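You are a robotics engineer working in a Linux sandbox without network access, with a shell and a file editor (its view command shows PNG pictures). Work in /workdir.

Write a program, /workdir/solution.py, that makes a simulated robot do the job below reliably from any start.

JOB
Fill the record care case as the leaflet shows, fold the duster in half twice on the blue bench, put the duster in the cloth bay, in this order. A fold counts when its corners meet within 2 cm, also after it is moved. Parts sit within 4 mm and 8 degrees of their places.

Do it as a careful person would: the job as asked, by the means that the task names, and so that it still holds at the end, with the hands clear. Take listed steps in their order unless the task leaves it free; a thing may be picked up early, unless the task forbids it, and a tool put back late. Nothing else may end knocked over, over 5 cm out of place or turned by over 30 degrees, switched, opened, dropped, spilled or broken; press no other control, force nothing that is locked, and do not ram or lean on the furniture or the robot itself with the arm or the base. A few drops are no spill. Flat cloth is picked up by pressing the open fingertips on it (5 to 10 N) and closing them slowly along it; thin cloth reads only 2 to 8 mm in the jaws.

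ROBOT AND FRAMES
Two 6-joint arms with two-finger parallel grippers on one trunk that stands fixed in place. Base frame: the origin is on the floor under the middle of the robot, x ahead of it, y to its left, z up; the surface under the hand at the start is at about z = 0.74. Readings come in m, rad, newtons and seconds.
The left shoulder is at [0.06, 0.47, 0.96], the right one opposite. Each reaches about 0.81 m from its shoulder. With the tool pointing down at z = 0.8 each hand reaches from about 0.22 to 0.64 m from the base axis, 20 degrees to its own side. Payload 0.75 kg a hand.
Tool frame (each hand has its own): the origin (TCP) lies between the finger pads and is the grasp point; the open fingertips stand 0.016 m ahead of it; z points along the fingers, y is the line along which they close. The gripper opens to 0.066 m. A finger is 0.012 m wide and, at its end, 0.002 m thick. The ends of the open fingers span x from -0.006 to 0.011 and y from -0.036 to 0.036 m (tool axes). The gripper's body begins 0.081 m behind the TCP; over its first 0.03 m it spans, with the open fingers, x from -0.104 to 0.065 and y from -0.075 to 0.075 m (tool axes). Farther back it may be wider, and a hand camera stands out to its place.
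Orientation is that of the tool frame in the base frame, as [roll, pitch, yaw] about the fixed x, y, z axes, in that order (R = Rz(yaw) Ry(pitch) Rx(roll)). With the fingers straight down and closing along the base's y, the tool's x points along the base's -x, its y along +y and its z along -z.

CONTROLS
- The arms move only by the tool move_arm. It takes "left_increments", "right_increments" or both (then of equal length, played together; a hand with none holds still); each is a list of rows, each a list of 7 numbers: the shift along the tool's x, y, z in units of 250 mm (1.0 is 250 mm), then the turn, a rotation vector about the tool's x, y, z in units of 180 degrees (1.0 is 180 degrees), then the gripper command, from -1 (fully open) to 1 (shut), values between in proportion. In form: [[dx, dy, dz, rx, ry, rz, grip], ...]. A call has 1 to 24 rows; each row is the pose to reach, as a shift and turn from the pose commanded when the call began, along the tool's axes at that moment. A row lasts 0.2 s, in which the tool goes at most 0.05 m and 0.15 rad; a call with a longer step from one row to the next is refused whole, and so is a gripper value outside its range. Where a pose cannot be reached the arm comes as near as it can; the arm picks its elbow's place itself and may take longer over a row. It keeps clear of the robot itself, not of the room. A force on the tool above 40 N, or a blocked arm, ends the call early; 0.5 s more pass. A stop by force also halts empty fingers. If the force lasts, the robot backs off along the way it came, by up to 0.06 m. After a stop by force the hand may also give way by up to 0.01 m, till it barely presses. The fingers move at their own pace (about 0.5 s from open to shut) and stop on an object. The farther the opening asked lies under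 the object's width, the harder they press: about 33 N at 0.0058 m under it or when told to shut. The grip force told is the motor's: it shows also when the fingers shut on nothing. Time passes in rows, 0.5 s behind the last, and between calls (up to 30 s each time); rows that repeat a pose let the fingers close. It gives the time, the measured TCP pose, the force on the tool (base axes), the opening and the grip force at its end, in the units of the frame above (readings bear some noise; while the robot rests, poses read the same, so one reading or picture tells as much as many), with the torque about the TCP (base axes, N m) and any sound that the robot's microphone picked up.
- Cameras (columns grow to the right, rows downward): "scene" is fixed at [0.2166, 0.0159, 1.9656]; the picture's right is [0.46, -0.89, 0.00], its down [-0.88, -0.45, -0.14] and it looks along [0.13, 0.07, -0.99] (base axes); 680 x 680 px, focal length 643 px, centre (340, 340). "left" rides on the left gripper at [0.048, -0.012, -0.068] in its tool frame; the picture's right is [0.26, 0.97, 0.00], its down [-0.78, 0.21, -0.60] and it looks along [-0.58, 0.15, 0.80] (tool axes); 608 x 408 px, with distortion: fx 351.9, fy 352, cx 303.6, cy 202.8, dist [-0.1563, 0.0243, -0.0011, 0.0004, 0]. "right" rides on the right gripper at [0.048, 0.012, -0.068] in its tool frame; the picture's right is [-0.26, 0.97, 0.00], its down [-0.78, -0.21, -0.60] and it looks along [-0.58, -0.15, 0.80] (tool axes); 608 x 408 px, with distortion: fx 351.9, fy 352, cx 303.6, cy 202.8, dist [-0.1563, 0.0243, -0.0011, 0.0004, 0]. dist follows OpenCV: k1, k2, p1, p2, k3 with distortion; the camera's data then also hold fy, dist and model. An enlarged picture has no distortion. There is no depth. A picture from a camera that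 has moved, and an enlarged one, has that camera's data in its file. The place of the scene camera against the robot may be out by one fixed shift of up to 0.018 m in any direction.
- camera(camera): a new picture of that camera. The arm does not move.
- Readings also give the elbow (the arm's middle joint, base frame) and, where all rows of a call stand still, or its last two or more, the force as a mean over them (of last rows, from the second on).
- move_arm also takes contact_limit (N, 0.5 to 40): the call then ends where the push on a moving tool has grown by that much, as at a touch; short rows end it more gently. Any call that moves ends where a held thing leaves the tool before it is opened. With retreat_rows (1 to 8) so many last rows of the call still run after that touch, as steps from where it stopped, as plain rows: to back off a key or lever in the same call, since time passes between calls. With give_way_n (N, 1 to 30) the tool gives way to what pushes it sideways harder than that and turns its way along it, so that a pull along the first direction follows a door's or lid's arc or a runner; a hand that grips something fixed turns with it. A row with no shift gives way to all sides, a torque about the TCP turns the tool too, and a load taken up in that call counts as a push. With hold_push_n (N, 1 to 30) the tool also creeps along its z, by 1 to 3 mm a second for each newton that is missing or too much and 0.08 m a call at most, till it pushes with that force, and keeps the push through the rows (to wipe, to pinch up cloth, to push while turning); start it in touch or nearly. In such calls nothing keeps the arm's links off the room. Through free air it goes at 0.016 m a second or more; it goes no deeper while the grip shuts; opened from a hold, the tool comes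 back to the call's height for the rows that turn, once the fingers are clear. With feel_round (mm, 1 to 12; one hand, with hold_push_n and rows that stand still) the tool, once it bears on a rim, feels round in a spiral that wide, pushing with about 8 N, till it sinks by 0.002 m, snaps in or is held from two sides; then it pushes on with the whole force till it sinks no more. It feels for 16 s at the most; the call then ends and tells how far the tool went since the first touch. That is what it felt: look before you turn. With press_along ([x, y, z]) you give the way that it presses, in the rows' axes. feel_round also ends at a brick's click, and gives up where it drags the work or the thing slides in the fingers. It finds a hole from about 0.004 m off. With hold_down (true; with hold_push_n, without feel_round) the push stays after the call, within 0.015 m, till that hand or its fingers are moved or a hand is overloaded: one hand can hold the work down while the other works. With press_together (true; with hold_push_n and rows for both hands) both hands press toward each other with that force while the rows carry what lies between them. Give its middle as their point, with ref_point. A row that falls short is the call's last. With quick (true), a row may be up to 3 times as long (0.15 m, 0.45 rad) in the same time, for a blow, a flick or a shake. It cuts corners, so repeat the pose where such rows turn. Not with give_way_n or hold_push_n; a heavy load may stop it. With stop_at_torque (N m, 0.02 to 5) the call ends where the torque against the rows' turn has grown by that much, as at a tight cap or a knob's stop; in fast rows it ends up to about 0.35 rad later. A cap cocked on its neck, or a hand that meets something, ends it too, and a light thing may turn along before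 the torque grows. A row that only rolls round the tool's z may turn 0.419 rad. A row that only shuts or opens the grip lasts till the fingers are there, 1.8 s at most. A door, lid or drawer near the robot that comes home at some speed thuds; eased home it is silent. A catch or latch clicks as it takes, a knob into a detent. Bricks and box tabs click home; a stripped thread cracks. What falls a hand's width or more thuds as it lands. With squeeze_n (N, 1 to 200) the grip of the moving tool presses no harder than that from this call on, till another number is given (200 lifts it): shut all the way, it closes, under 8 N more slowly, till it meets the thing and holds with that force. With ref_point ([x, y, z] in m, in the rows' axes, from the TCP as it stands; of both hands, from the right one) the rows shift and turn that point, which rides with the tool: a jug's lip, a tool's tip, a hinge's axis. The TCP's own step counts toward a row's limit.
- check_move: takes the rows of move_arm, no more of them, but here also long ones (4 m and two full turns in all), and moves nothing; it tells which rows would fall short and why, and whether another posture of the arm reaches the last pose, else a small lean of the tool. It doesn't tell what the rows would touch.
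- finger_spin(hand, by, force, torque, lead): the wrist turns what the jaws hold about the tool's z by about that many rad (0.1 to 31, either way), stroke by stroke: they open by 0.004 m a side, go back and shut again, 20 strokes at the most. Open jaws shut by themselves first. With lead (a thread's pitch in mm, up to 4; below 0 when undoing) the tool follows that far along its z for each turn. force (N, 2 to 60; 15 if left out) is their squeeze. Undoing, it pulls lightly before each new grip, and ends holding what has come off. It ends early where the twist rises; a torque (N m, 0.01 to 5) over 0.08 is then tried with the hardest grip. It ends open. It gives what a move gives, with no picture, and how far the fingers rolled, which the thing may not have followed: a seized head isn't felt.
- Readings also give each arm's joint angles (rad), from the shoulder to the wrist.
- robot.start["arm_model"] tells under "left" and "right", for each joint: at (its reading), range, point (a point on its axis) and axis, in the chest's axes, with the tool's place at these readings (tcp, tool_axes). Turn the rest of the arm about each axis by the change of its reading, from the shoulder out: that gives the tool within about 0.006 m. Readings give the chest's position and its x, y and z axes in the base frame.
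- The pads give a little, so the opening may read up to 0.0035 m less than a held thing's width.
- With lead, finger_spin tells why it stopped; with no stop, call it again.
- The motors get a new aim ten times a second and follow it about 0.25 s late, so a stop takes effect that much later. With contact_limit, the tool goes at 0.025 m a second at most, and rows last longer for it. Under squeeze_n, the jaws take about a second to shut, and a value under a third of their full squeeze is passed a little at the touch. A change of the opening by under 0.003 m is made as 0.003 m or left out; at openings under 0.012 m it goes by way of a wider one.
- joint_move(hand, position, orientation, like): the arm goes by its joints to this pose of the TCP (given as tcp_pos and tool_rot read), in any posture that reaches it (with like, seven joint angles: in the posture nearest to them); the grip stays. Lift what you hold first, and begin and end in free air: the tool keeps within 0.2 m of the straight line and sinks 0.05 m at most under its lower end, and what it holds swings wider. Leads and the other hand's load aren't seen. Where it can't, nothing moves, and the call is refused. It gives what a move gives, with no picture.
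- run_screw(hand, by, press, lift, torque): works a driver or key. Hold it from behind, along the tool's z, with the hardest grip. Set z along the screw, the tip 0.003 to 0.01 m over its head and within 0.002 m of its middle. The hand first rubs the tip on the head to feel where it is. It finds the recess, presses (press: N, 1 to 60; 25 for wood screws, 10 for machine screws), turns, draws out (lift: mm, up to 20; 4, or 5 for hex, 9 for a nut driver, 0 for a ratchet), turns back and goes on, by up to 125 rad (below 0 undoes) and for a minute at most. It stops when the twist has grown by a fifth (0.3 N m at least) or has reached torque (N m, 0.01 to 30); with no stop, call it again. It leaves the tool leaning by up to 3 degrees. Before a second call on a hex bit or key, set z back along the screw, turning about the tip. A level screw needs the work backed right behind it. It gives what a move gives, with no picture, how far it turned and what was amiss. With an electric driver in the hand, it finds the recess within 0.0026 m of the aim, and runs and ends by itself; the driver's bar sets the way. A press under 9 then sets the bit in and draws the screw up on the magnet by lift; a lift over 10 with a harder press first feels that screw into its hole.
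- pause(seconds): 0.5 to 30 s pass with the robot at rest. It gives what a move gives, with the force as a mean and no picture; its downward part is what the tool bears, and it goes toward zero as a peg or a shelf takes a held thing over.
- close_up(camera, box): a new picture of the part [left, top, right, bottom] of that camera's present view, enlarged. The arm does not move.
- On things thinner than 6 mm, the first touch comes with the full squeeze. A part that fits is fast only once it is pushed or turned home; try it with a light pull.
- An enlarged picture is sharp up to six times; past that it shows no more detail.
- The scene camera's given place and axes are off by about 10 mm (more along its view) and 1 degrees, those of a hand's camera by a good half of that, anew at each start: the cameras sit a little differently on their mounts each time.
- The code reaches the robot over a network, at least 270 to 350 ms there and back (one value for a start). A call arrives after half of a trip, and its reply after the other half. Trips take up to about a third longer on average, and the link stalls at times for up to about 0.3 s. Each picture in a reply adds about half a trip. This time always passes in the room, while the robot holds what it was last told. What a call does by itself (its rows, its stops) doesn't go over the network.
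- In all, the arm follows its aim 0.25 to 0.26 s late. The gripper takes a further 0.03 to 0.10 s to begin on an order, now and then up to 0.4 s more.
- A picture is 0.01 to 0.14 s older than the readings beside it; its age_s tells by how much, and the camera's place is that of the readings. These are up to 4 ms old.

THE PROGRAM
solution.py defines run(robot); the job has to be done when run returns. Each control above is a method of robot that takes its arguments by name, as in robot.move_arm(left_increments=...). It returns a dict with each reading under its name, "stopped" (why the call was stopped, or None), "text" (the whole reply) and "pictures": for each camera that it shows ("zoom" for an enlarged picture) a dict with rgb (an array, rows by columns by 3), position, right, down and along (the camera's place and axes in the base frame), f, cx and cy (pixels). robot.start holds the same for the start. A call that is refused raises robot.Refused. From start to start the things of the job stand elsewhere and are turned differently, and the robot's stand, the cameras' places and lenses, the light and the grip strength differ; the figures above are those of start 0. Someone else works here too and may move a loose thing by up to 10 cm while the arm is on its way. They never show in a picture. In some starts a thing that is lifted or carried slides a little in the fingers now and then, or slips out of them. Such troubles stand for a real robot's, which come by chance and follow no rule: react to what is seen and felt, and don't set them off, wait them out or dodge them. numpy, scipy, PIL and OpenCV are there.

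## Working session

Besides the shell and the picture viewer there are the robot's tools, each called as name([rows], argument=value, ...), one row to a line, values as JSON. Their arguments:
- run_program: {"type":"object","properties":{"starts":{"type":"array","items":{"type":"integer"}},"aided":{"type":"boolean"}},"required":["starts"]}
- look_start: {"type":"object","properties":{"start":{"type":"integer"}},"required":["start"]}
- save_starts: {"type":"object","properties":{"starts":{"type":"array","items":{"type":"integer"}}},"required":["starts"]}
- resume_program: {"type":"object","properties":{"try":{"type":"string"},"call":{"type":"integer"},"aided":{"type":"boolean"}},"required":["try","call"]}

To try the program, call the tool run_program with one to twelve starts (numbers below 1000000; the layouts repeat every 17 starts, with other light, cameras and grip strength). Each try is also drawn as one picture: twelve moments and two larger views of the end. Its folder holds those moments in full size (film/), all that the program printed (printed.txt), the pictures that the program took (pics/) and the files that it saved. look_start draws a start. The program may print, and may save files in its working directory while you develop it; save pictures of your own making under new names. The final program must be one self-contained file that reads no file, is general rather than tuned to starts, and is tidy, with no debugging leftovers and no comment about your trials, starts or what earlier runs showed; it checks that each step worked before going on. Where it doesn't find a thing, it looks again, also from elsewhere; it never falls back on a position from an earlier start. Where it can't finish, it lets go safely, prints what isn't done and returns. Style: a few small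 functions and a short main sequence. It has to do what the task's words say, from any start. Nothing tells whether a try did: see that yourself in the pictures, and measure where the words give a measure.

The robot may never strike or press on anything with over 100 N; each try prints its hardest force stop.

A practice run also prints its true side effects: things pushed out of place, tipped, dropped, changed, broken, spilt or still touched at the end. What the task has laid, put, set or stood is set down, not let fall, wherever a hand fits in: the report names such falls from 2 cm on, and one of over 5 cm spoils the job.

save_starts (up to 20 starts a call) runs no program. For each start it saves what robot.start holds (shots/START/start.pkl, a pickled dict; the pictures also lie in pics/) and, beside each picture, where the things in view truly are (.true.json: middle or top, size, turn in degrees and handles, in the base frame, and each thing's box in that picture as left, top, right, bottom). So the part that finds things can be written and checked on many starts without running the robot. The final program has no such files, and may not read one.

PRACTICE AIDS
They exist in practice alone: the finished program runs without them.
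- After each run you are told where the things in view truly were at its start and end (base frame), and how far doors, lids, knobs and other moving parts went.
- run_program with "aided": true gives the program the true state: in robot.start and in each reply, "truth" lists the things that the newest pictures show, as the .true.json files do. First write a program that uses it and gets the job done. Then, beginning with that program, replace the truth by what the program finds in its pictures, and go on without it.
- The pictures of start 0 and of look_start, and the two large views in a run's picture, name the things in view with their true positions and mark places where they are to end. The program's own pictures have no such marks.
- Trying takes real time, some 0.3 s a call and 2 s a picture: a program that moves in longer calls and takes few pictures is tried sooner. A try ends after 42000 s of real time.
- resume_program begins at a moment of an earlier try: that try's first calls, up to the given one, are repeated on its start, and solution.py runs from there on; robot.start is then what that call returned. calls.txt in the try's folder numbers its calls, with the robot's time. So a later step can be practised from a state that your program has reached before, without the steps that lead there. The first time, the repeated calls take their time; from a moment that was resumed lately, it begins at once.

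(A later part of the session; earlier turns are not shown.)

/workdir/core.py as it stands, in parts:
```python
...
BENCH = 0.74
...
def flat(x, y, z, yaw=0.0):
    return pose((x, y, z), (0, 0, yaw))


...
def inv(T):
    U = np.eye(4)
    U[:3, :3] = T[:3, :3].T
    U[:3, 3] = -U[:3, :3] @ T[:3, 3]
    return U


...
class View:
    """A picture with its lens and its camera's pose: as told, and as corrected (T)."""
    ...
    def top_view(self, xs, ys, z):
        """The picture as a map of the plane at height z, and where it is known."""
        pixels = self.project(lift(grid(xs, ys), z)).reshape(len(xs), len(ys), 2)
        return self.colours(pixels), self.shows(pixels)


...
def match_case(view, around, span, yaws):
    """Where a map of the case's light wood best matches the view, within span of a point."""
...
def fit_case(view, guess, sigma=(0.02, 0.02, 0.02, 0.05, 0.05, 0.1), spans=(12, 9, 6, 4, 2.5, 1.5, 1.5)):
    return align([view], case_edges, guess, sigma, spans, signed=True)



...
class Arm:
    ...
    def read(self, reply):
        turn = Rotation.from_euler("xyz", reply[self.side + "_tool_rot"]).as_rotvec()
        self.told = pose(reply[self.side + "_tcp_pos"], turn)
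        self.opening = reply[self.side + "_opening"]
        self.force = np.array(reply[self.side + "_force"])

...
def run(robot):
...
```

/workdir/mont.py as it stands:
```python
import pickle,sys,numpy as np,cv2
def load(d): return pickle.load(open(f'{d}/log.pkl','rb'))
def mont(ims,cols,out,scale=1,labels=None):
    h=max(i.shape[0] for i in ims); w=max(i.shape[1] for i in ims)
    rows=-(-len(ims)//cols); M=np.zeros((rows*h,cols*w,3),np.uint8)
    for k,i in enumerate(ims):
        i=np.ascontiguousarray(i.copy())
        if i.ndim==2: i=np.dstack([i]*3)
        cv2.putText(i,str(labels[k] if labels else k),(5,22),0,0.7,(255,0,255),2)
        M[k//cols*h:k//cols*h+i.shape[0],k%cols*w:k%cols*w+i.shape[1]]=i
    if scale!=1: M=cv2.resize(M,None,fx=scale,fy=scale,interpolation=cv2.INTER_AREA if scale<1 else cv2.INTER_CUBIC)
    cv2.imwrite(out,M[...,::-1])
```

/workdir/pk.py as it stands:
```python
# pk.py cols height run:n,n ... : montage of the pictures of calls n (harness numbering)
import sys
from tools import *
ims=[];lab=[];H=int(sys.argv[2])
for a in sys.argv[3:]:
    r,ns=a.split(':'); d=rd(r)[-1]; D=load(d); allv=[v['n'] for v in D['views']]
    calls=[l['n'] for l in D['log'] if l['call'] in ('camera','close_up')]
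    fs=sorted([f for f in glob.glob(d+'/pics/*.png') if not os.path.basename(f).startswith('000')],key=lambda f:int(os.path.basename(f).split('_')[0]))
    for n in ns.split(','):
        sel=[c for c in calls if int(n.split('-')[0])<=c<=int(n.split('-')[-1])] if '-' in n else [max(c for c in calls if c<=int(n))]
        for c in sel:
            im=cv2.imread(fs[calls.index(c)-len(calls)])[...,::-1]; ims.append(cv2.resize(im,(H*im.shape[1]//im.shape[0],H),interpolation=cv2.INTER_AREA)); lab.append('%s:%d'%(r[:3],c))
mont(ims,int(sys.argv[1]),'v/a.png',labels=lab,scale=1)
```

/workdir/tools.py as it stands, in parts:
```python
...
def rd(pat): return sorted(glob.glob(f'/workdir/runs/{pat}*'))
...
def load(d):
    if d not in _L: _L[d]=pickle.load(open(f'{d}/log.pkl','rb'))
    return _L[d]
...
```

```bash
cd /workdir && cat co.py e84.py e76s.py; cat dev.py | head -90; cat > t92.py <<'E'
import sys,re
from tools import *
for d in sum([rd(p) for p in sys.argv[1:]],[]):
    if not os.path.exists(d+'/notes.txt'): continue
    t=open(d+'/notes.txt').read()
    m=re.findall(r"TRUE END (\S+) d \[(.*?)\] top (\S+)",t)
    if not m: continue
    K=np.array(eval(m[-1][0])); pr=re.findall(r"pinched \[\('r', ([\d.]+)\)\]",t); p2=re.findall(r"pinched \[\('r', ([\d.]+)\), \('l', ([\d.]+)\)\]",t)
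    rel=re.findall(r"TRUE released (\S+) d \[(.*?)\] top (\S+)",t); k0=[r for r in rel if max(map(int,r[1].split()))<60][0]
    see=re.findall(r"see r (\S+)",t); tip=re.findall(r"tip (\S+)",t)
    print(d.split('/')[-1][:14].ljust(14),'K',K.mean(0).round().astype(int),'spr',max(map(int,k0[1].split())),'->',max(map(int,m[-1][1].split())),'top',k0[2],m[-1][2],'grip',pr,'f2',p2[-1],'O',eval(see[-1])[1],'tip',tip[-1] if tip else '')
E
python3 t92.py 15[0-9] 16 17
```

```text
def peek(S,label,*arms):
    for a in arms: a.look()
    S.robot.camera(camera='scene'); note('PEEK',label,[(a.side[0],mm(a.opening).item(),round(a.force[2].item())) for a in arms],*tips(S,*arms),mi(apply(inv(S.case),truth_corners(S.robot,S))[:,:2]))
def cloth_only(robot):
    arms=[Arm(robot,'left'),Arm(robot,'right')]
    S=get_ready(robot,arms); KEEP['case']=S.case
    for a in arms: KEEP[a.side]=a.errors; KEEP[a.side+'_bench']=a.bench
    v=S.zoom(apply(S.case,(0.15,0,0)),0.38); S.find_leaflet(v); S.find_parts(v,PARTS)
    return S,arms
def main(robot):
    S,arms=cloth_only(robot)
    with suppress(Unfinished): fold_twice(S,arms)
run=harness(main)

def spot(S,label,arm):
    v=S.zoom(apply(S.case,(0.03,0.17,0)),0.2); K=apply(inv(S.case),truth_corners(S.robot,S)); t=apply(inv(S.case),present_touch(arm,0)[:3])
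    note('SPOT',label,mm(arm.opening).item(),mi(t),'K',mi(K.mean(0)),'ang',round(np.degrees(bearing(K.mean(0)-t))),'len',round(1000*np.linalg.norm(K.mean(0)-t)),'spread',round(1000*np.linalg.norm(K[:,None]-K,axis=-1).max()))
_c0=carry; _play=play
def carry(routes,step=0.015):
    global play
    if len(routes)>1 or len(list(routes.values())[0])<3: return _c0(routes,step)
    S=SC[-1]; arm=list(routes)[0]; spot(S,'pinched',arm)
    def play(aims):
        rows=aims[arm]
        for k in range(0,len(rows),8): _play({arm:rows[k:k+8]}); spot(S,k,arm)
    try: _c0(routes,step)
    finally: play=_play
    arm.look()

def _f(r,*a):
    if N[0]: raise Unfinished('enough')
wrap('fold',_f)

# ======== development harness (not part of the final program)
import pickle, time, traceback, sys
LOG=[]; NOTE=open('notes.txt','w')
np.set_printoptions(precision=4,suppress=True,linewidth=200)
CLOCK=[0.0,0]
def note(*a): print('[%d %.0f]'%(CLOCK[1],CLOCK[0]),*a,file=NOTE,flush=True)
class Spy:
    def __init__(s,robot): s._r=robot; s.start=robot.start; s.Refused=robot.Refused; s.truth=robot.start.get('truth')
    def __getattr__(s,name):
        f=getattr(s._r,name)
        def call(**kw):
            r=f(**kw); CLOCK[1]+=1; CLOCK[0]=r.get('clock',CLOCK[0]); s.last=r
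            if r.get('truth'): s.truth=list({t['name']:t for t in (s.truth or [])+r['truth']}.values())
            LOG.append(dict(n=CLOCK[1],call=name,kw=kw,r={k:v for k,v in r.items() if k!='pictures'}))
            extra=[l for l in r['text'].split('\n') if not l.startswith(('clock','left_','right_','chest','taken')) and 'joints allow' not in l and 'times; it' not in l and 'stops so far' not in l]
            if r['stopped'] or extra: note('REPLY',name,*([r['stopped']] if r['stopped'] else extra))
            return r
        return call
VIEWS=[]
_vi=View.__init__
def _vinit(s,pic):
    _vi(s,pic); s.n=CLOCK[1]; VIEWS.append(s); s.meta={k:v for k,v in pic.items() if k!='rgb'}
    if len(VIEWS)>22: o=VIEWS[-20]; o.rgb=o.smooth=None; o.hidden=np.packbits(o.hidden); o.packed=True
View.__init__=_vinit
KEEP={}
def thing(robot,name): return [t for t in robot.truth if t['name']==name][0]
def harness(main):
    def run(robot):
        t0=time.process_time(); spy=Spy(robot)
        try: main(spy)
        except Exception: note(traceback.format_exc()); print(traceback.format_exc().splitlines()[-1][:150])
        finally:
            note('cpu',time.process_time()-t0)
            pickle.dump(dict(log=LOG,keep=KEEP,start={k:v for k,v in robot.start.items() if k!='pictures'},views=[dict(n=v.n,T=v.T,bench=v.bench,meta=v.meta,hidden=v.hidden if getattr(v,'packed',0) else np.packbits(v.hidden)) for v in VIEWS]),open('log.pkl','wb'))
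    return run
import os, hashlib
def setup(robot,sides=('left','right')):
    """park, find the case, calibrate (cached between dev runs)"""
    arms={s:Arm(robot,s) for s in ('left','right')}
    for a in arms.values(): a.jump(a.parking)
    S=Scene(robot); KEEP['case']=S.case; note('case',S.case[:3,3],heading(S.case))
    for s in sides:
        a=arms[s]; calibrate(a,S.case); KEEP[s+'_bench']=a.bench
        note(s,np.degrees(a.errors[:6]),a.errors[6:9]*1000,np.degrees(a.errors[9:12]),a.errors[12:15]*1000,np.degrees(a.errors[15:])); KEEP[s]=a.errors
    return S,arms['left'],arms['right']
def room(robot,S):
    """true base frame -> room frame"""
    c=thing(robot,'cloth bay'); return S.case@inv(flat(*c['top'][:2],BENCH,np.radians(c['yaw']+90))@pose((0,-0.084,0)))
def resumed(robot,pat):
    """arms and scene of an earlier try"""
    import glob
    D=pickle.load(open(sorted(glob.glob('/workdir/runs/%s*'%pat))[0]+'/log.pkl','rb')); now=robot.start
    robot.start={**D['start'],**now,'pictures':{s:robot.camera(camera=s)['pictures'][s] for s in ('left','right')}}; arms=[Arm(robot,s) for s in ('left','right')]
    for a in arms: a.bench=KEEP[a.side+'_bench']=D['keep'].get(a.side+'_bench'); a.errors=KEEP[a.side]=D['keep'].get(a.side,np.zeros(18)); a.grip=0 if now[a.side+'_gripper_force']>5 else min(a.opening,OPEN)
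    S=Scene.__new__(Scene); S.robot=robot; S.places={}; S.failed=[]; S.case=KEEP['case']=D['keep']['case']; v=D['views'][0]
    S.whole=View(dict(v['meta'],rgb=np.zeros((680,680,3),np.uint8))); VIEWS.pop(); S.whole.T=v['T']; KEEP['resumed']=pat; S.edge=S.case[0,3]-0.148
    for a in arms:
        last=[l for l in D['log'] if l['r'].get('clock')==now['clock']]
        a.aim=a.shoulder@forward(a.lead(a.q,0))
    return S,*arms
150_start149   K [ 80 148   8] spr 6 -> 5 top 0.754 0.758 grip ['2.6'] f2 ('2.1', '3.1') O [30, 239] tip [-11,-1,0]
150_start150   K [ 53 167   8] spr 12 -> 12 top 0.762 0.769 grip ['1.7'] f2 ('1.7', '2.9') O [27, 241] tip [-13,7,0]
150_start151   K [ 37 178  20] spr 4 -> 20 top 0.761 0.771 grip ['1.8'] f2 ('1.6', '3.0') O [28, 243] tip [-13,8,0]
150_start152   K [ 69 164   8] spr 12 -> 5 top 0.758 0.759 grip ['1.9'] f2 ('1.9', '3.4') O [26, 241] tip [-9,-3,0]
150_start154   K [ 85 134   8] spr 9 -> 14 top 0.762 0.779 grip ['2.0'] f2 ('1.8', '2.2') O [28, 243] tip [-14,-3,0]
150_start155   K [ 68 149   8] spr 5 -> 7 top 0.758 0.761 grip ['1.8'] f2 ('1.6', '3.2') O [25, 239] tip [-10,9,0]
151_start153   K [ 63 158   8] spr 14 -> 13 top 0.758 0.768 grip ['1.8'] f2 ('1.6', '2.6') O [23, 242] tip [-11,10,0]
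151_start157   K [ 46 171   8] spr 6 -> 21 top 0.757 0.765 grip ['2.2'] f2 ('2.0', '2.8') O [21, 243] tip [-19,5,0]
151_start158   K [ 61 148   8] spr 13 -> 12 top 0.765 0.772 grip ['1.8'] f2 ('1.6', '2.9') O [25, 244] tip [-19,1,0]
151_start159   K [ 93 130   8] spr 9 -> 3 top 0.755 0.764 grip ['2.5'] f2 ('2.2', '3.1') O [27, 238] tip [-12,-3,0]
151_start160   K [ 84 126   8] spr 5 -> 11 top 0.757 0.765 grip ['2.7'] f2 ('1.9', '3.5') O [26, 421] tip [-13,9,0]
151_start161   K [ 65 163   8] spr 6 -> 4 top 0.751 0.767 grip ['2.4'] f2 ('2.4', '4.6') O [27, 236] tip [-7,0,0]
151_start162   K [ 47 168   8] spr 3 -> 8 top 0.757 0.766 grip ['1.6'] f2 ('1.6', '4.5') O [24, 244] tip [-13,8,0]
151_start163   K [ 44 176   8] spr 6 -> 11 top 0.762 0.769 grip ['1.6'] f2 ('1.9', '3.2') O [21, 244] tip [-17,0,0]
151_start166   K [ 50 158   8] spr 9 -> 5 top 0.76 0.76 grip ['2.5'] f2 ('2.0', '2.8') O [34, 239] tip [-16,4,0]
152_start168   K [ 77 153   8] spr 17 -> 11 top 0.754 0.758 grip ['2.4'] f2 ('2.4', '4.8') O [24, 233] tip [-9,1,0]
152_start170   K [  6 179  32] spr 21 -> 17 top 0.757 0.796 grip ['2.0'] f2 ('2.0', '3.1') O [37, 244] tip [-17,-5,0]
152_start171   K [ 81 143   8] spr 13 -> 10 top 0.754 0.759 grip ['2.3'] f2 ('2.2', '2.7') O [32, 239] tip [-10,1,0]
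152_start172   K [ 57 153   7] spr 50 -> 62 top 0.769 0.77 grip ['1.8'] f2 ('1.8', '2.3') O [26, 240] tip [-17,8,0]
152_start173   K [ 48 176  16] spr 24 -> 25 top 0.768 0.77 grip ['1.7'] f2 ('2.0', '3.1') O [36, 247] tip [-8,2,0]
152_start175   K [ 38 177  20] spr 19 -> 27 top 0.763 0.769 grip ['1.5'] f2 ('2.2', '2.5') O [31, 234] tip [-8,0,0]
152_start176   K [ 93 133   8] spr 8 -> 6 top 0.754 0.76 grip ['2.5'] f2 ('2.3', '2.5') O [32, 234] tip [-11,-1,0]
152_start177   K [ 40 172  10] spr 54 -> 33 top 0.772 0.77 grip ['2.0'] f2 ('1.7', '2.6') O [32, 428] tip [-26,1,0]
153_start184   K [ 52 172  13] spr 20 -> 42 top 0.765 0.766 grip ['1.8'] f2 ('1.8', '1.8') O [8, 230] tip [-9,1,0]
153_start185   K [ 55 155   8] spr 18 -> 21 top 0.763 0.774 grip ['2.6'] f2 ('2.6', '3.2') O [49, 247] tip [-22,6,0]
154_start180   K [ 48 168   8] spr 23 -> 27 top 0.763 0.772 grip ['2.0'] f2 ('1.7', '2.0') O [32, 244] tip [-15,8,0]
154_start186   K [ 56 161   8] spr 13 -> 20 top 0.764 0.77 grip ['1.8'] f2 ('1.6', '5.6') O [14, 244] tip [-8,9,0]
154_start188   K [ 72 153   8] spr 11 -> 8 top 0.754 0.759 grip ['2.9'] f2 ('2.5', '2.9') O [26, 238] tip [-9,-1,0]
154_start189   K [ 51 167   8] spr 14 -> 12 top 0.768 0.774 grip ['1.7'] f2 ('1.6', '2.2') O [17, 235] tip [-9,10,0]
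154_start192   K [ 80 146   8] spr 9 -> 7 top 0.765 0.763 grip ['2.7'] f2 ('2.0', '2.3') O [29, 245] tip [-17,-2,0]
154_start193   K [ 74 148  10] spr 52 -> 47 top 0.761 0.764 grip ['2.1'] f2 ('1.7', '2.9') O [19, 237] tip [-10,0,0]
154_start194   K [ 40 173   8] spr 15 -> 18 top 0.766 0.772 grip ['2.1'] f2 ('1.6', '1.8') O [26, 419] tip [-8,9,0]
154_start195   K [ 78 148   8] spr 17 -> 15 top 0.759 0.764 grip ['2.5'] f2 ('2.2', '2.9') O [28, 238] tip [-9,2,0]
154_start196   K [ 91 130   8] spr 13 -> 10 top 0.757 0.766 grip ['2.5'] f2 ('2.3', '3.0') O [29, 239] tip [-11,0,0]
156_start156   K [ 76 150   8] spr 6 -> 4 top 0.751 0.76 grip ['2.7'] f2 ('2.4', '4.6') O [27, 238] tip [-7,0,0]
156_start208   K [ 49 168   8] spr 4 -> 8 top 0.761 0.768 grip ['1.5'] f2 ('1.9', '3.3') O [28, 240] tip [-12,10,0]
169_start148   K [ 90 135   8] spr 6 -> 5 top 0.754 0.759 grip ['2.4'] f2 ('2.3', '2.6') O [27, 239] tip [-9,0,0]
169_start204   K [ 62 166   8] spr 6 -> 4 top 0.75 0.763 grip ['2.3'] f2 ('2.3', '3.2') O [34, 239] tip [-7,1,0]
169_start209   K [ 89 132   8] spr 9 -> 6 top 0.753 0.762 grip ['2.4'] f2 ('3.9', '3.0') O [25, 233] tip [-8,2,0]
169_start210   K [ 90 134   8] spr 16 -> 7 top 0.752 0.758 grip ['2.8'] f2 ('2.0', '3.2') O [27, 238] tip [-8,1,0]
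169_start211   K [ 71 154   8] spr 4 -> 6 top 0.75 0.758 grip ['2.5'] f2 ('2.9', '3.2') O [38, 424] tip [-6,1,0]
169_start212   K [ 74 155   8] spr 5 -> 4 top 0.753 0.759 grip ['2.4'] f2 ('2.4', '3.1') O [27, 235] tip [-9,1,0]
169_start213   K [ 79 147   8] spr 6 -> 5 top 0.751 0.759 grip ['2.6'] f2 ('4.0', '3.4') O [27, 236] tip [-7,1,0]
169_start214   K [ 83 143   8] spr 4 -> 4 top 0.752 0.758 grip ['2.2'] f2 ('3.7', '3.1') O [35, 241] tip [-10,-2,0]
169_start216   K [ 47 169   8] spr 5 -> 14 top 0.758 0.765 grip ['1.8'] f2 ('1.8', '3.2') O [18, 234] tip [-7,0,0]
179_start2043  K [ 79 147   8] spr 6 -> 7 top 0.752 0.762 grip ['2.6'] f2 ('2.6', '4.8') O [32, 237] tip [-7,0,0]
179_start2044  K [ 75 153   8] spr 9 -> 9 top 0.752 0.759 grip ['2.5'] f2 ('2.9', '3.1') O [26, 237] tip [-7,1,0]
179_start2045  K [ 63 164   8] spr 5 -> 4 top 0.751 0.766 grip ['2.3'] f2 ('2.3', '4.6') O [25, 237] tip [-8,1,0]
179_start2047  K [ 74 154   8] spr 3 -> 4 top 0.749 0.756 grip ['2.6'] f2 ('3.4', '4.2') O [30, 422] tip [-7,1,0]
179_start220   K [-131  375    2] spr 7 -> 7 top 0.76 0.76 grip [] f2 ('1.9', '2.9') O [19, 237] tip 
179_start222   K [ 84 136   8] spr 3 -> 4 top 0.753 0.759 grip ['2.4'] f2 ('3.6', '3.2') O [26, 234] tip [-9,1,0]
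179_start225   K [ 65 165   8] spr 5 -> 4 top 0.751 0.759 grip ['2.6'] f2 ('2.6', '3.8') O [23, 233] tip [-7,0,0]
179_start226   K [ 68 160   8] spr 4 -> 2 top 0.751 0.767 grip ['2.4'] f2 ('2.2', '4.6') O [26, 236] tip [-8,0,0]
179_start229   K [ 90 131   8] spr 6 -> 6 top 0.75 0.762 grip ['2.6'] f2 ('4.0', '3.6') O [26, 235] tip [-7,2,0]
```

```bash
cd /workdir && ls runs/204_start236/pics/*.png | tail -12; cat > lb.py <<'E'
# lb.py RUN k : k-th picture from the end of each clean run
import sys
from tools import *
ims=[];lab=[]
for d in rd(sys.argv[1]):
    fs=sorted(glob.glob(d+'/pics/*right.png'),key=lambda f:int(os.path.basename(f).split('_')[0]))
    im=cv2.imread(fs[-int(sys.argv[2])])[...,::-1][0:280,90:440]
    ims.append(cv2.resize(im,(437,350),interpolation=cv2.INTER_CUBIC)); lab.append(d.split('start')[-1])
mont(ims,4,'v/a.png',labels=lab,scale=1)
E
python3 lb.py 204 3
```

```text
runs/204_start236/pics/370_left.png
runs/204_start236/pics/373_scene.png
runs/204_start236/pics/393_scene.png
runs/204_start236/pics/396_left.png
runs/204_start236/pics/400_zoom.png
runs/204_start236/pics/401_scene.png
runs/204_start236/pics/404_right.png
runs/204_start236/pics/410_right.png
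runs/204_start236/pics/412_right.png
runs/204_start236/pics/414_scene.png
runs/204_start236/pics/438_zoom.png
runs/204_start236/pics/441_right.png
```

View /workdir/v/a.png

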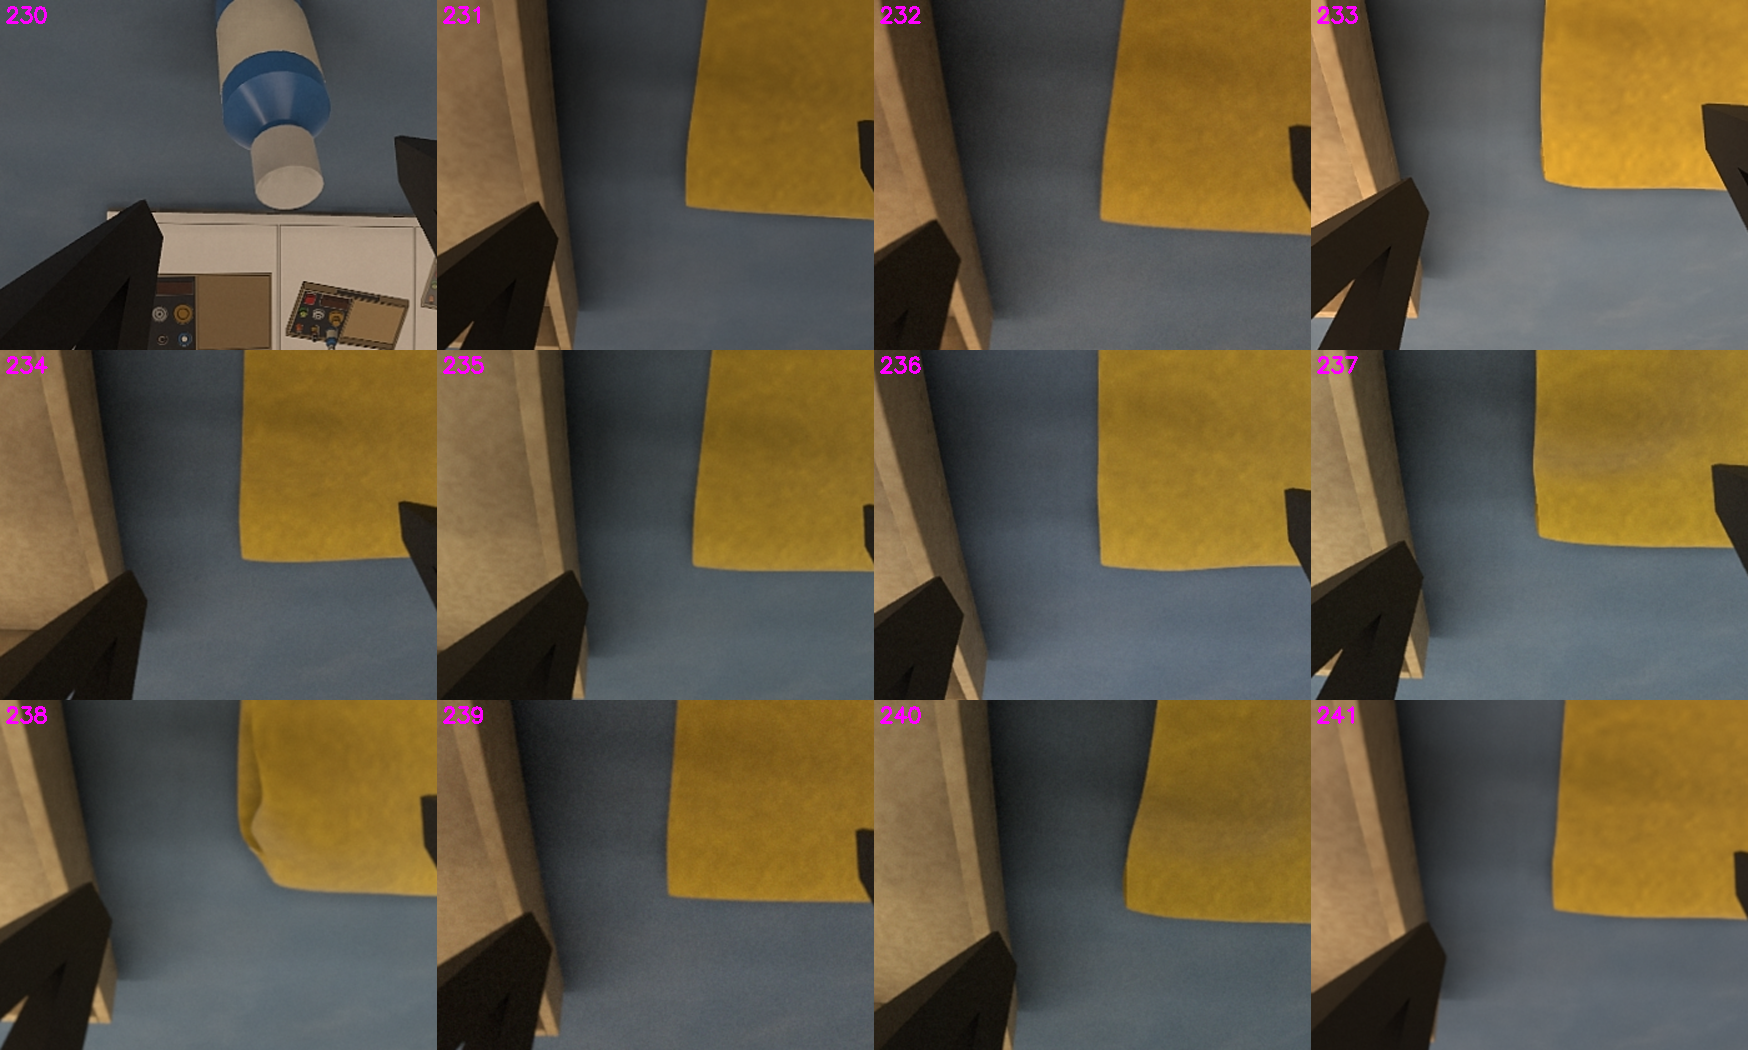

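```bash
cd /workdir && grep SPOT runs/179_start226/notes.txt runs/179_start229/notes.txt | cut -d: -f2; tail -42 runs/204_start236/calls.txt | cut -c1-100 | tr '\n' ';'; echo; tail -42 runs/204_start241/calls.txt | cut -c1-100| tr '\n' ';'; python3 - <<'E'
import re,subprocess
a=[]
for r in ('179_start226','179_start229'):
    ns=re.findall(r"\[(\d+) \d+\] SPOT",open(f'/workdir/runs/{r}/notes.txt').read()); a.append(r+':'+','.join(ns[:6]))
subprocess.run(['python3','pk.py','6','300']+a)
E
```

```text
[422 1052] SPOT pinched 2.4 [9,253,8] K [-124,372,2] ang 138 len 178 spread 4
[424 1055] SPOT 0 2.4 [42,219,53] K [-61,343,2] ang 130 len 169 spread 4
[426 1059] SPOT 8 2.4 [66,169,51] K [16,327,2] ang 107 len 173 spread 4
[428 1062] SPOT 16 2.4 [45,126,43] K [59,296,2] ang 85 len 175 spread 3
[430 1065] SPOT 24 2.4 [2,88,24] K [94,232,2] ang 57 len 172 spread 4
[432 1068] SPOT 32 2.4 [-50,35,17] K [73,167,8] ang 47 len 181 spread 3
[434 1071] SPOT 40 2.4 [-56,28,17] K [68,160,8] ang 47 len 181 spread 3
[494 1209] SPOT pinched 2.6 [9,256,12] K [-120,376,2] ang 137 len 177 spread 6
[496 1213] SPOT 0 2.6 [42,219,55] K [-46,354,2] ang 123 len 170 spread 6
[498 1216] SPOT 8 2.6 [65,171,53] K [27,328,2] ang 104 len 169 spread 6
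[500 1219] SPOT 16 2.6 [46,128,41] K [90,286,2] ang 74 len 168 spread 6
[502 1222] SPOT 24 2.6 [2,89,25] K [110,210,8] ang 48 len 163 spread 11
[504 1225] SPOT 32 2.6 [-49,36,18] K [94,140,8] ang 36 len 177 spread 6
[506 1227] SPOT 40 2.6 [-56,29,17] K [90,131,8] ang 35 len 178 spread 6
357 901.1 s move_arm;358 904.0 s move_arm;359 904.3 s camera;360 910.3 s move_arm;361 913.1 s move_arm;362 914.3 s joint_move;363 920.0 s move_arm;364 922.7 s move_arm;365 923.0 s camera;366 927.3 s move_arm;367 927.6 s camera;368 930.8 s move_arm;369 931.2 s camera;370 935.6 s move_arm;371 937.2 s move_arm;372 938.8 s move_arm;373 940.4 s move_arm;374 942.0 s move_arm;375 943.5 s move_arm;376 945.4 s move_arm;377 947.0 s move_arm;378 948.6 s move_arm;379 950.3 s move_arm;380 951.4 s move_arm;381 952.4 s move_arm;382 954.7 s move_arm;383 960.4 s move_arm;384 965.2 s move_arm;385 966.9 s move_arm;386 972.0 s move_arm;387 973.2 s move_arm;388 976.1 s move_arm;389 981.9 s move_arm;390 984.1 s move_arm;391 985.2 s joint_move;392 985.5 s close_up;393 991.5 s move_arm;394 993.8 s move_arm;395 994.1 s camera;396 1000.1 s move_arm;397 1002.4 s move_arm;398 1003.5 s joint_move;
464 1153.3 s move_arm;465 1156.1 s move_arm;466 1156.4 s camera;467 1162.2 s move_arm;468 1165.0 s move_arm;469 1166.1 s joint_move;470 1171.8 s move_arm;471 1174.3 s move_arm;472 1174.7 s camera;473 1178.9 s move_arm;474 1179.2 s camera;475 1182.3 s move_arm;476 1182.6 s camera;477 1187.0 s move_arm;478 1188.5 s move_arm;479 1189.6 s move_arm;480 1190.6 s move_arm;481 1191.6 s move_arm;482 1193.1 s move_arm;483 1194.1 s move_arm;484 1195.6 s move_arm;485 1197.1 s move_arm;486 1198.6 s move_arm;487 1200.1 s move_arm;488 1201.1 s move_arm;489 1203.3 s move_arm;490 1208.9 s move_arm;491 1213.7 s move_arm;492 1215.0 s move_arm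;493 1216.2 s move_arm;494 1217.4 s move_arm;495 1220.2 s move_arm;496 1225.9 s move_arm;497 1228.1 s move_arm;498 1229.1 s joint_move;499 1229.4 s close_up;500 1235.3 s move_arm;501 1237.5 s move_arm;502 1237.8 s camera;503 1243.7 s move_arm;504 1245.9 s move_arm;505 1247.0 s joint_move;
```

View /workdir/v/a.png

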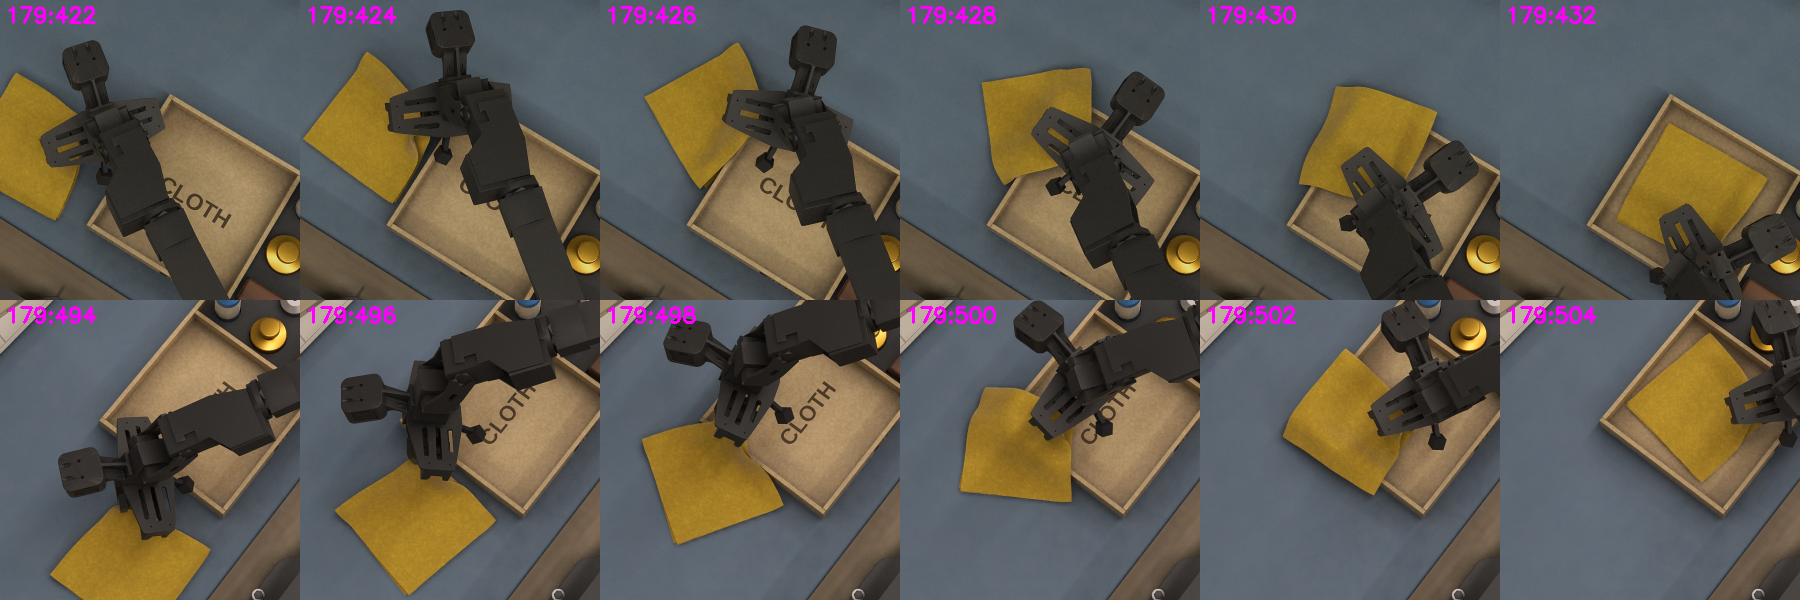

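```bash
cd /workdir && sed -n 1,178p src/20_vision.py; cat runs/204_start236/pics/441_right.json
```

```text
# ---------------------------------------------------------------- pictures

class View:
    """A picture with its lens and its camera's pose: as told, and as corrected (T)."""

    def __init__(self, picture):
        self.rgb = picture["rgb"]
        self.smooth = cv2.GaussianBlur(self.rgb.astype(np.float32), (0, 0), 0.8)
        self.focal = np.array([picture["f"], picture.get("fy", picture["f"])])
        self.centre = np.array([picture["cx"], picture["cy"]]) - 0.5
        self.dist = np.array(picture.get("dist", np.zeros(5)), float)
        axes = np.column_stack([picture[k] for k in ("right", "down", "along")])
        self.told = self.T = pose(picture["position"], Rotation.from_matrix(axes).as_rotvec())
        self.hidden = np.zeros(self.rgb.shape[:2], np.uint8)
        sample = self.smooth[::8, ::8].reshape(-1, 3) + 8
        blue = sample[:, 2] / sample[:, 0]
        self.bench = np.median(sample[blue >= np.quantile(blue, 0.7)], axis=0)  # the bluest large thing in a wide view

    def project(self, points):
        d = (points - self.T[:3, 3]) @ self.T[:3, :3]
        depth = np.maximum(d[..., 2], 1e-3)
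        x, y = d[..., 0] / depth, d[..., 1] / depth
        k1, k2, p1, p2, k3 = self.dist
        r2 = np.minimum(x * x + y * y, 2.0)
        gain = 1 + r2 * (k1 + r2 * (k2 + r2 * k3))
        bent = [x * gain + 2 * p1 * x * y + p2 * (r2 + 2 * x * x), y * gain + 2 * p2 * x * y + p1 * (r2 + 2 * y * y)]
        return np.stack(bent, -1) * self.focal + self.centre

    def shows(self, pixels, margin=3):
        height, width = self.hidden.shape
        u, v = np.moveaxis(np.clip(pixels, 0, (width - 1, height - 1)).astype(int), -1, 0)
        return (u >= margin) & (u < width - margin) & (v >= margin) & (v < height - margin) & (self.hidden[v, u] == 0)

    def colours(self, pixels):
        """Colours at a table of pixels (rows x columns x 2)."""
        return cv2.remap(self.smooth, pixels.astype(np.float32), None, cv2.INTER_LINEAR, borderMode=cv2.BORDER_REPLICATE)

    def tints(self, pixels):
        """Those colours against that of the bench, as PAINTS has them."""
        return np.log((self.colours(pixels) + 8) / self.bench) @ np.array([[3, 0, 1], [-3, -3, 1], [0, 3, 1]]) / 3

    def top_view(self, xs, ys, z):
        """The picture as a map of the plane at height z, and where it is known."""
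        pixels = self.project(lift(grid(xs, ys), z)).reshape(len(xs), len(ys), 2)
        return self.colours(pixels), self.shows(pixels)


def edge_pixels(view, edges, T):
    """Those edge points of a model at T that the view can see, with their pixels and normals there."""
    points, tangents = edges(apply(inv(T), view.T[:3, 3]))
    pixels = view.project(apply(T, points))
    along = unit(view.project(apply(T, points + 1e-4 * tangents)) - pixels)
    seen = view.shows(pixels)
    return points[seen], pixels[seen], along[seen] @ [[0, -1], [1, 0]]


def find_edges(view, pixels, normals, span, signed):
    """Offset and strength of the sharpest step in colour (signed: rise in red) along each normal.

    A step in brightness alone counts for less, as shadows make those.
    """
    steps = np.arange(-span - 1, span + 1.01, 0.5)
    line = pixels[:, None] + steps[:, None] * normals[:, None]
    side = (normals @ [[0, 1], [-1, 0]])[:, None]
    profile = sum(view.colours(line + k * side) for k in (-1, 0, 1)) / 3
    rise = profile[:, 2:] - profile[:, :-2]
    rise = rise[..., 0] if signed else np.linalg.norm(rise - 0.7 * rise.mean(-1, keepdims=True), axis=-1) / 0.75
    peak = (rise[:, 1:-1] >= rise[:, :-2]) & (rise[:, 1:-1] >= rise[:, 2:])
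    merit = peak * np.sqrt(np.maximum(rise[:, 1:-1], 0)) * np.exp(-0.7 * (steps[2:-2] / span) ** 2)
    best = merit.argmax(1)
    a, b, c = (rise[np.arange(len(best)), best + k] for k in range(3))
    offset = steps[best + 2] + 0.25 * np.clip((a - c) / np.minimum(a - 2 * b + c, -1e-6), -1, 1)
    return offset, np.where(merit.max(1) > 0, b, 0)


def edge_gaps(view, edges, T, span, signed):
    """A row for each edge point in view: the offset and strength of the picture's edge, and how a move shifts the point."""
    points, pixels, normals = edge_pixels(view, edges, T)
    if not len(points):
        return np.zeros((0, 8))
    moved = np.array([view.project(apply(T @ pose(d[:3], d[3:]), points)) for d in 1e-6 * np.eye(6)])
    return np.column_stack([*find_edges(view, pixels, normals, span, signed), *((moved - pixels) * normals).sum(-1) / 1e-6])


def align(views, edges, T, sigma, spans, signed=False):
    """Move a model from T, about as far as sigma allows, till its edges lie on those of the pictures.

    Gives the pose, the share of its edges that were found there, and the pose's information matrix.
    """
    start, prior, share, information = T, np.diag(1 / np.square(sigma)), 0.0, np.zeros((6, 6))
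    for span in spans:
        rows = np.vstack([edge_gaps(view, edges, T, span, signed) for view in views])
        if len(rows) < 25:
            return T, 0.0, information
        offset, strength, J = rows[:, 0], rows[:, 1], rows[:, 2:]
        drift, step = twist(inv(start) @ T), np.zeros(6)
        for scale in span / np.array([1.5, 2.5, 4, 4]):
            weight = np.clip((strength - 1.5) / 6, 0, 1) / (1 + ((offset - J @ step) / scale) ** 2) / scale ** 2
            information = J.T @ (weight[:, None] * J) / 4
            step = np.linalg.solve(information + prior, J.T @ (weight * offset) / 4 - prior @ drift)
        T = T @ pose(step[:3], step[3:])
        share = np.mean((np.abs(offset - J @ step) < span / 2) & (strength > 3))
    return T, share, information


# ---------------------------------------------------------------- the case

FLOOR, FOAM, RIM = 0.006, 0.018, 0.030
DEPTH = FOAM - FLOOR
CASE = np.array([0.1025, 0.185])
TRAY = (0.0, -0.098), (0.0965, 0.081), 0.0
BAY = (0.0, 0.084), (0.0965, 0.095), 0.0
POCKETS = {  # middle, half size and radius, in the order of the leaflet
    "bubble level": ((0.0, -0.158), (0, 0), 0.015),
    "single adapter": ((0.0, -0.109), (0, 0), 0.020),
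    "record weight": ((0.0, -0.049), (0, 0), 0.026),
    "spare stylus pod": ((-0.066, -0.154), (0.016, 0.016), 0.0),
    "record brush": ((-0.066, -0.070), (0.017, 0.047), 0.0),
    "stylus fluid bottle": ((0.066, -0.102), (0, 0), 0.013),
    "stylus brush": ((0.066, -0.154), (0, 0), 0.010),
    "wash bottle": ((0.066, -0.046), (0, 0), 0.018),
}


def within(shape, points):
    middle, core, radius = shape
    return -outside(core, radius, points[..., :2] - middle)


def case_edges(eye):
    """The edges of the case that can be seen from eye, each directed with its lighter side to the left."""
    found = []

    def depth(shape, points, z):
        return within(shape, eye + (points - eye) * (z - eye[2]) / (points[:, 2:] - eye[2]))

    def add(points, lighter, seen):
        found.append((points[seen], lift(lighter[seen] @ [[0, -1], [1, 0]], 0)))

    for pocket in POCKETS.values():
        points, out = outline(pocket[1], pocket[2], 0.003)
        top, bottom = lift(points + pocket[0], FOAM), lift(points + pocket[0], FLOOR)
        add(top, -out, (depth(pocket, top, FLOOR) > 0.001) & (depth(TRAY, top, RIM) > 0.001))
        add(top, out, (depth(pocket, top, FLOOR) < -0.003) & (depth(TRAY, top, RIM) > 0.001))
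        add(bottom, -out, (depth(pocket, bottom, FOAM) > 0.001) & (depth(TRAY, bottom, RIM) > 0.001))
    points, out = outline(CASE, 0, 0.006)
    add(lift(points, RIM), -out, ((eye[:2] - points) * out).sum(1) < -0.005)
    points, out = outline(TRAY[1], 0, 0.006)
    facing = ((eye[:2] - points - TRAY[0]) * out).sum(1)
    add(lift(points + TRAY[0], RIM), out, facing > 0.005)
    add(lift(points + TRAY[0], FOAM), out, facing < -0.005)
    return tuple(np.vstack(part) for part in zip(*found))


def match_case(view, around, span, yaws):
    """Where a map of the case's light wood best matches the view, within span of a point."""
    cell, half = 0.004, 0.22
    ticks = np.arange(-span - half, span + half, cell)
    colours, known = view.top_view(around[0] + ticks, around[1] + ticks, BENCH + FOAM)
    wood = np.clip((colours[..., 0] - 0.75 * colours[..., 2]) / np.median(view.smooth[..., 1]), 0.25, 0.6)
    wood = np.where(known, wood - 0.4, 0).astype(np.float32)
    inner, best = np.arange(-half, half, cell), (-np.inf,)
    for yaw in yaws:
        points = apply(flat(0, 0, 0, -yaw), lift(grid(inner, inner), 0))
        light = (within(TRAY, points) < 0) | np.any([within(p, points) > 0.001 for p in POCKETS.values()], axis=0)
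        edge = outside(CASE, 0, points)
        model = np.where(edge < 0, np.where(within(BAY, points) > 0.01, 0.3, 2.0 * light - 1), -1.0 * (edge < 0.012))
        scores = cv2.matchTemplate(wood, model.reshape(len(inner), -1).astype(np.float32), cv2.TM_CCORR)
        _, score, _, (column, row) = cv2.minMaxLoc(scores)
        if score > best[0]:
            best = score, flat(around[0] + ticks[row] + half, around[1] + ticks[column] + half, BENCH, yaw)
    return best[1]


def fit_case(view, guess, sigma=(0.02, 0.02, 0.02, 0.05, 0.05, 0.1), spans=(12, 9, 6, 4, 2.5, 1.5, 1.5)):
    return align([view], case_edges, guess, sigma, spans, signed=True)

{"position": [0.2693, -0.1199, 1.1455], "right": [-0.5953, 0.8033, -0.0188], "down": [0.7045, 0.5331, 0.4685], "along": [0.3863, 0.2656, -0.8833], "f": 351.9, "cx": 303.6, "cy": 202.8, "fy": 352.0, "dist": [-0.1563, 0.0243, -0.0011, 0.0004, 0], "model": "radial", "age_s": 0.021}
```

```bash
cd /workdir && cat >> tools.py <<'E'

def raw(f,case=None):
    """a picture of a clean run, levelled on the case"""
    V=View(dict(json.load(open(f[:-4]+'.json')),rgb=cv2.imread(f)[...,::-1].copy())); s=int(f.split('start')[1].split('/')[0].split('_')[0])
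    case=flat(0.4,-0.355 if s%17==7 else -0.155,BENCH) if case is None else case
    g=match_case(V,case[:2,3],0.09,np.arange(-0.2,0.21,0.05)); seen,share,_=fit_case(V,g); V.T=case@inv(seen)@V.T; V.share=share; V.case=case; return V
def pics(d,kind=''): return sorted(glob.glob(d+'/pics/*%s.png'%kind),key=lambda f:int(os.path.basename(f).split('_')[0]))
E
cat > lm.py <<'E'
# lm.py RUN... : map of the last right picture of clean runs
import sys
from tools import *
ims=[];lab=[]
for d in sum([rd(p) for p in sys.argv[1:]],[]):
    v=raw(pics(d,'right')[-1]); c=v.case
    if v.share<0.3: continue
    im,_=v.top_view(c[0,3]+np.arange(0.115,-0.115,-0.0008),c[1,3]+np.arange(0.205,-0.025,-0.0008),BENCH+0.009)
    im=np.ascontiguousarray(im.clip(0,255).astype(np.uint8)); cv2.circle(im,(int((0.205-0.026)/0.0008),int((0.115+0.056)/0.0008)),3,(255,0,0),-1)
    cv2.rectangle(im,(int(0.026/0.0008),int(0.0185/0.0008)),(int(0.216/0.0008),int(0.2115/0.0008)),(0,255,0))
    ims.append(im); lab.append(d.split('start')[-1]+' %.2f'%v.share)
mont(ims,6,'v/a.png',labels=lab,scale=1)
E
python3 lm.py 177 204
```

```text
(no output)
```

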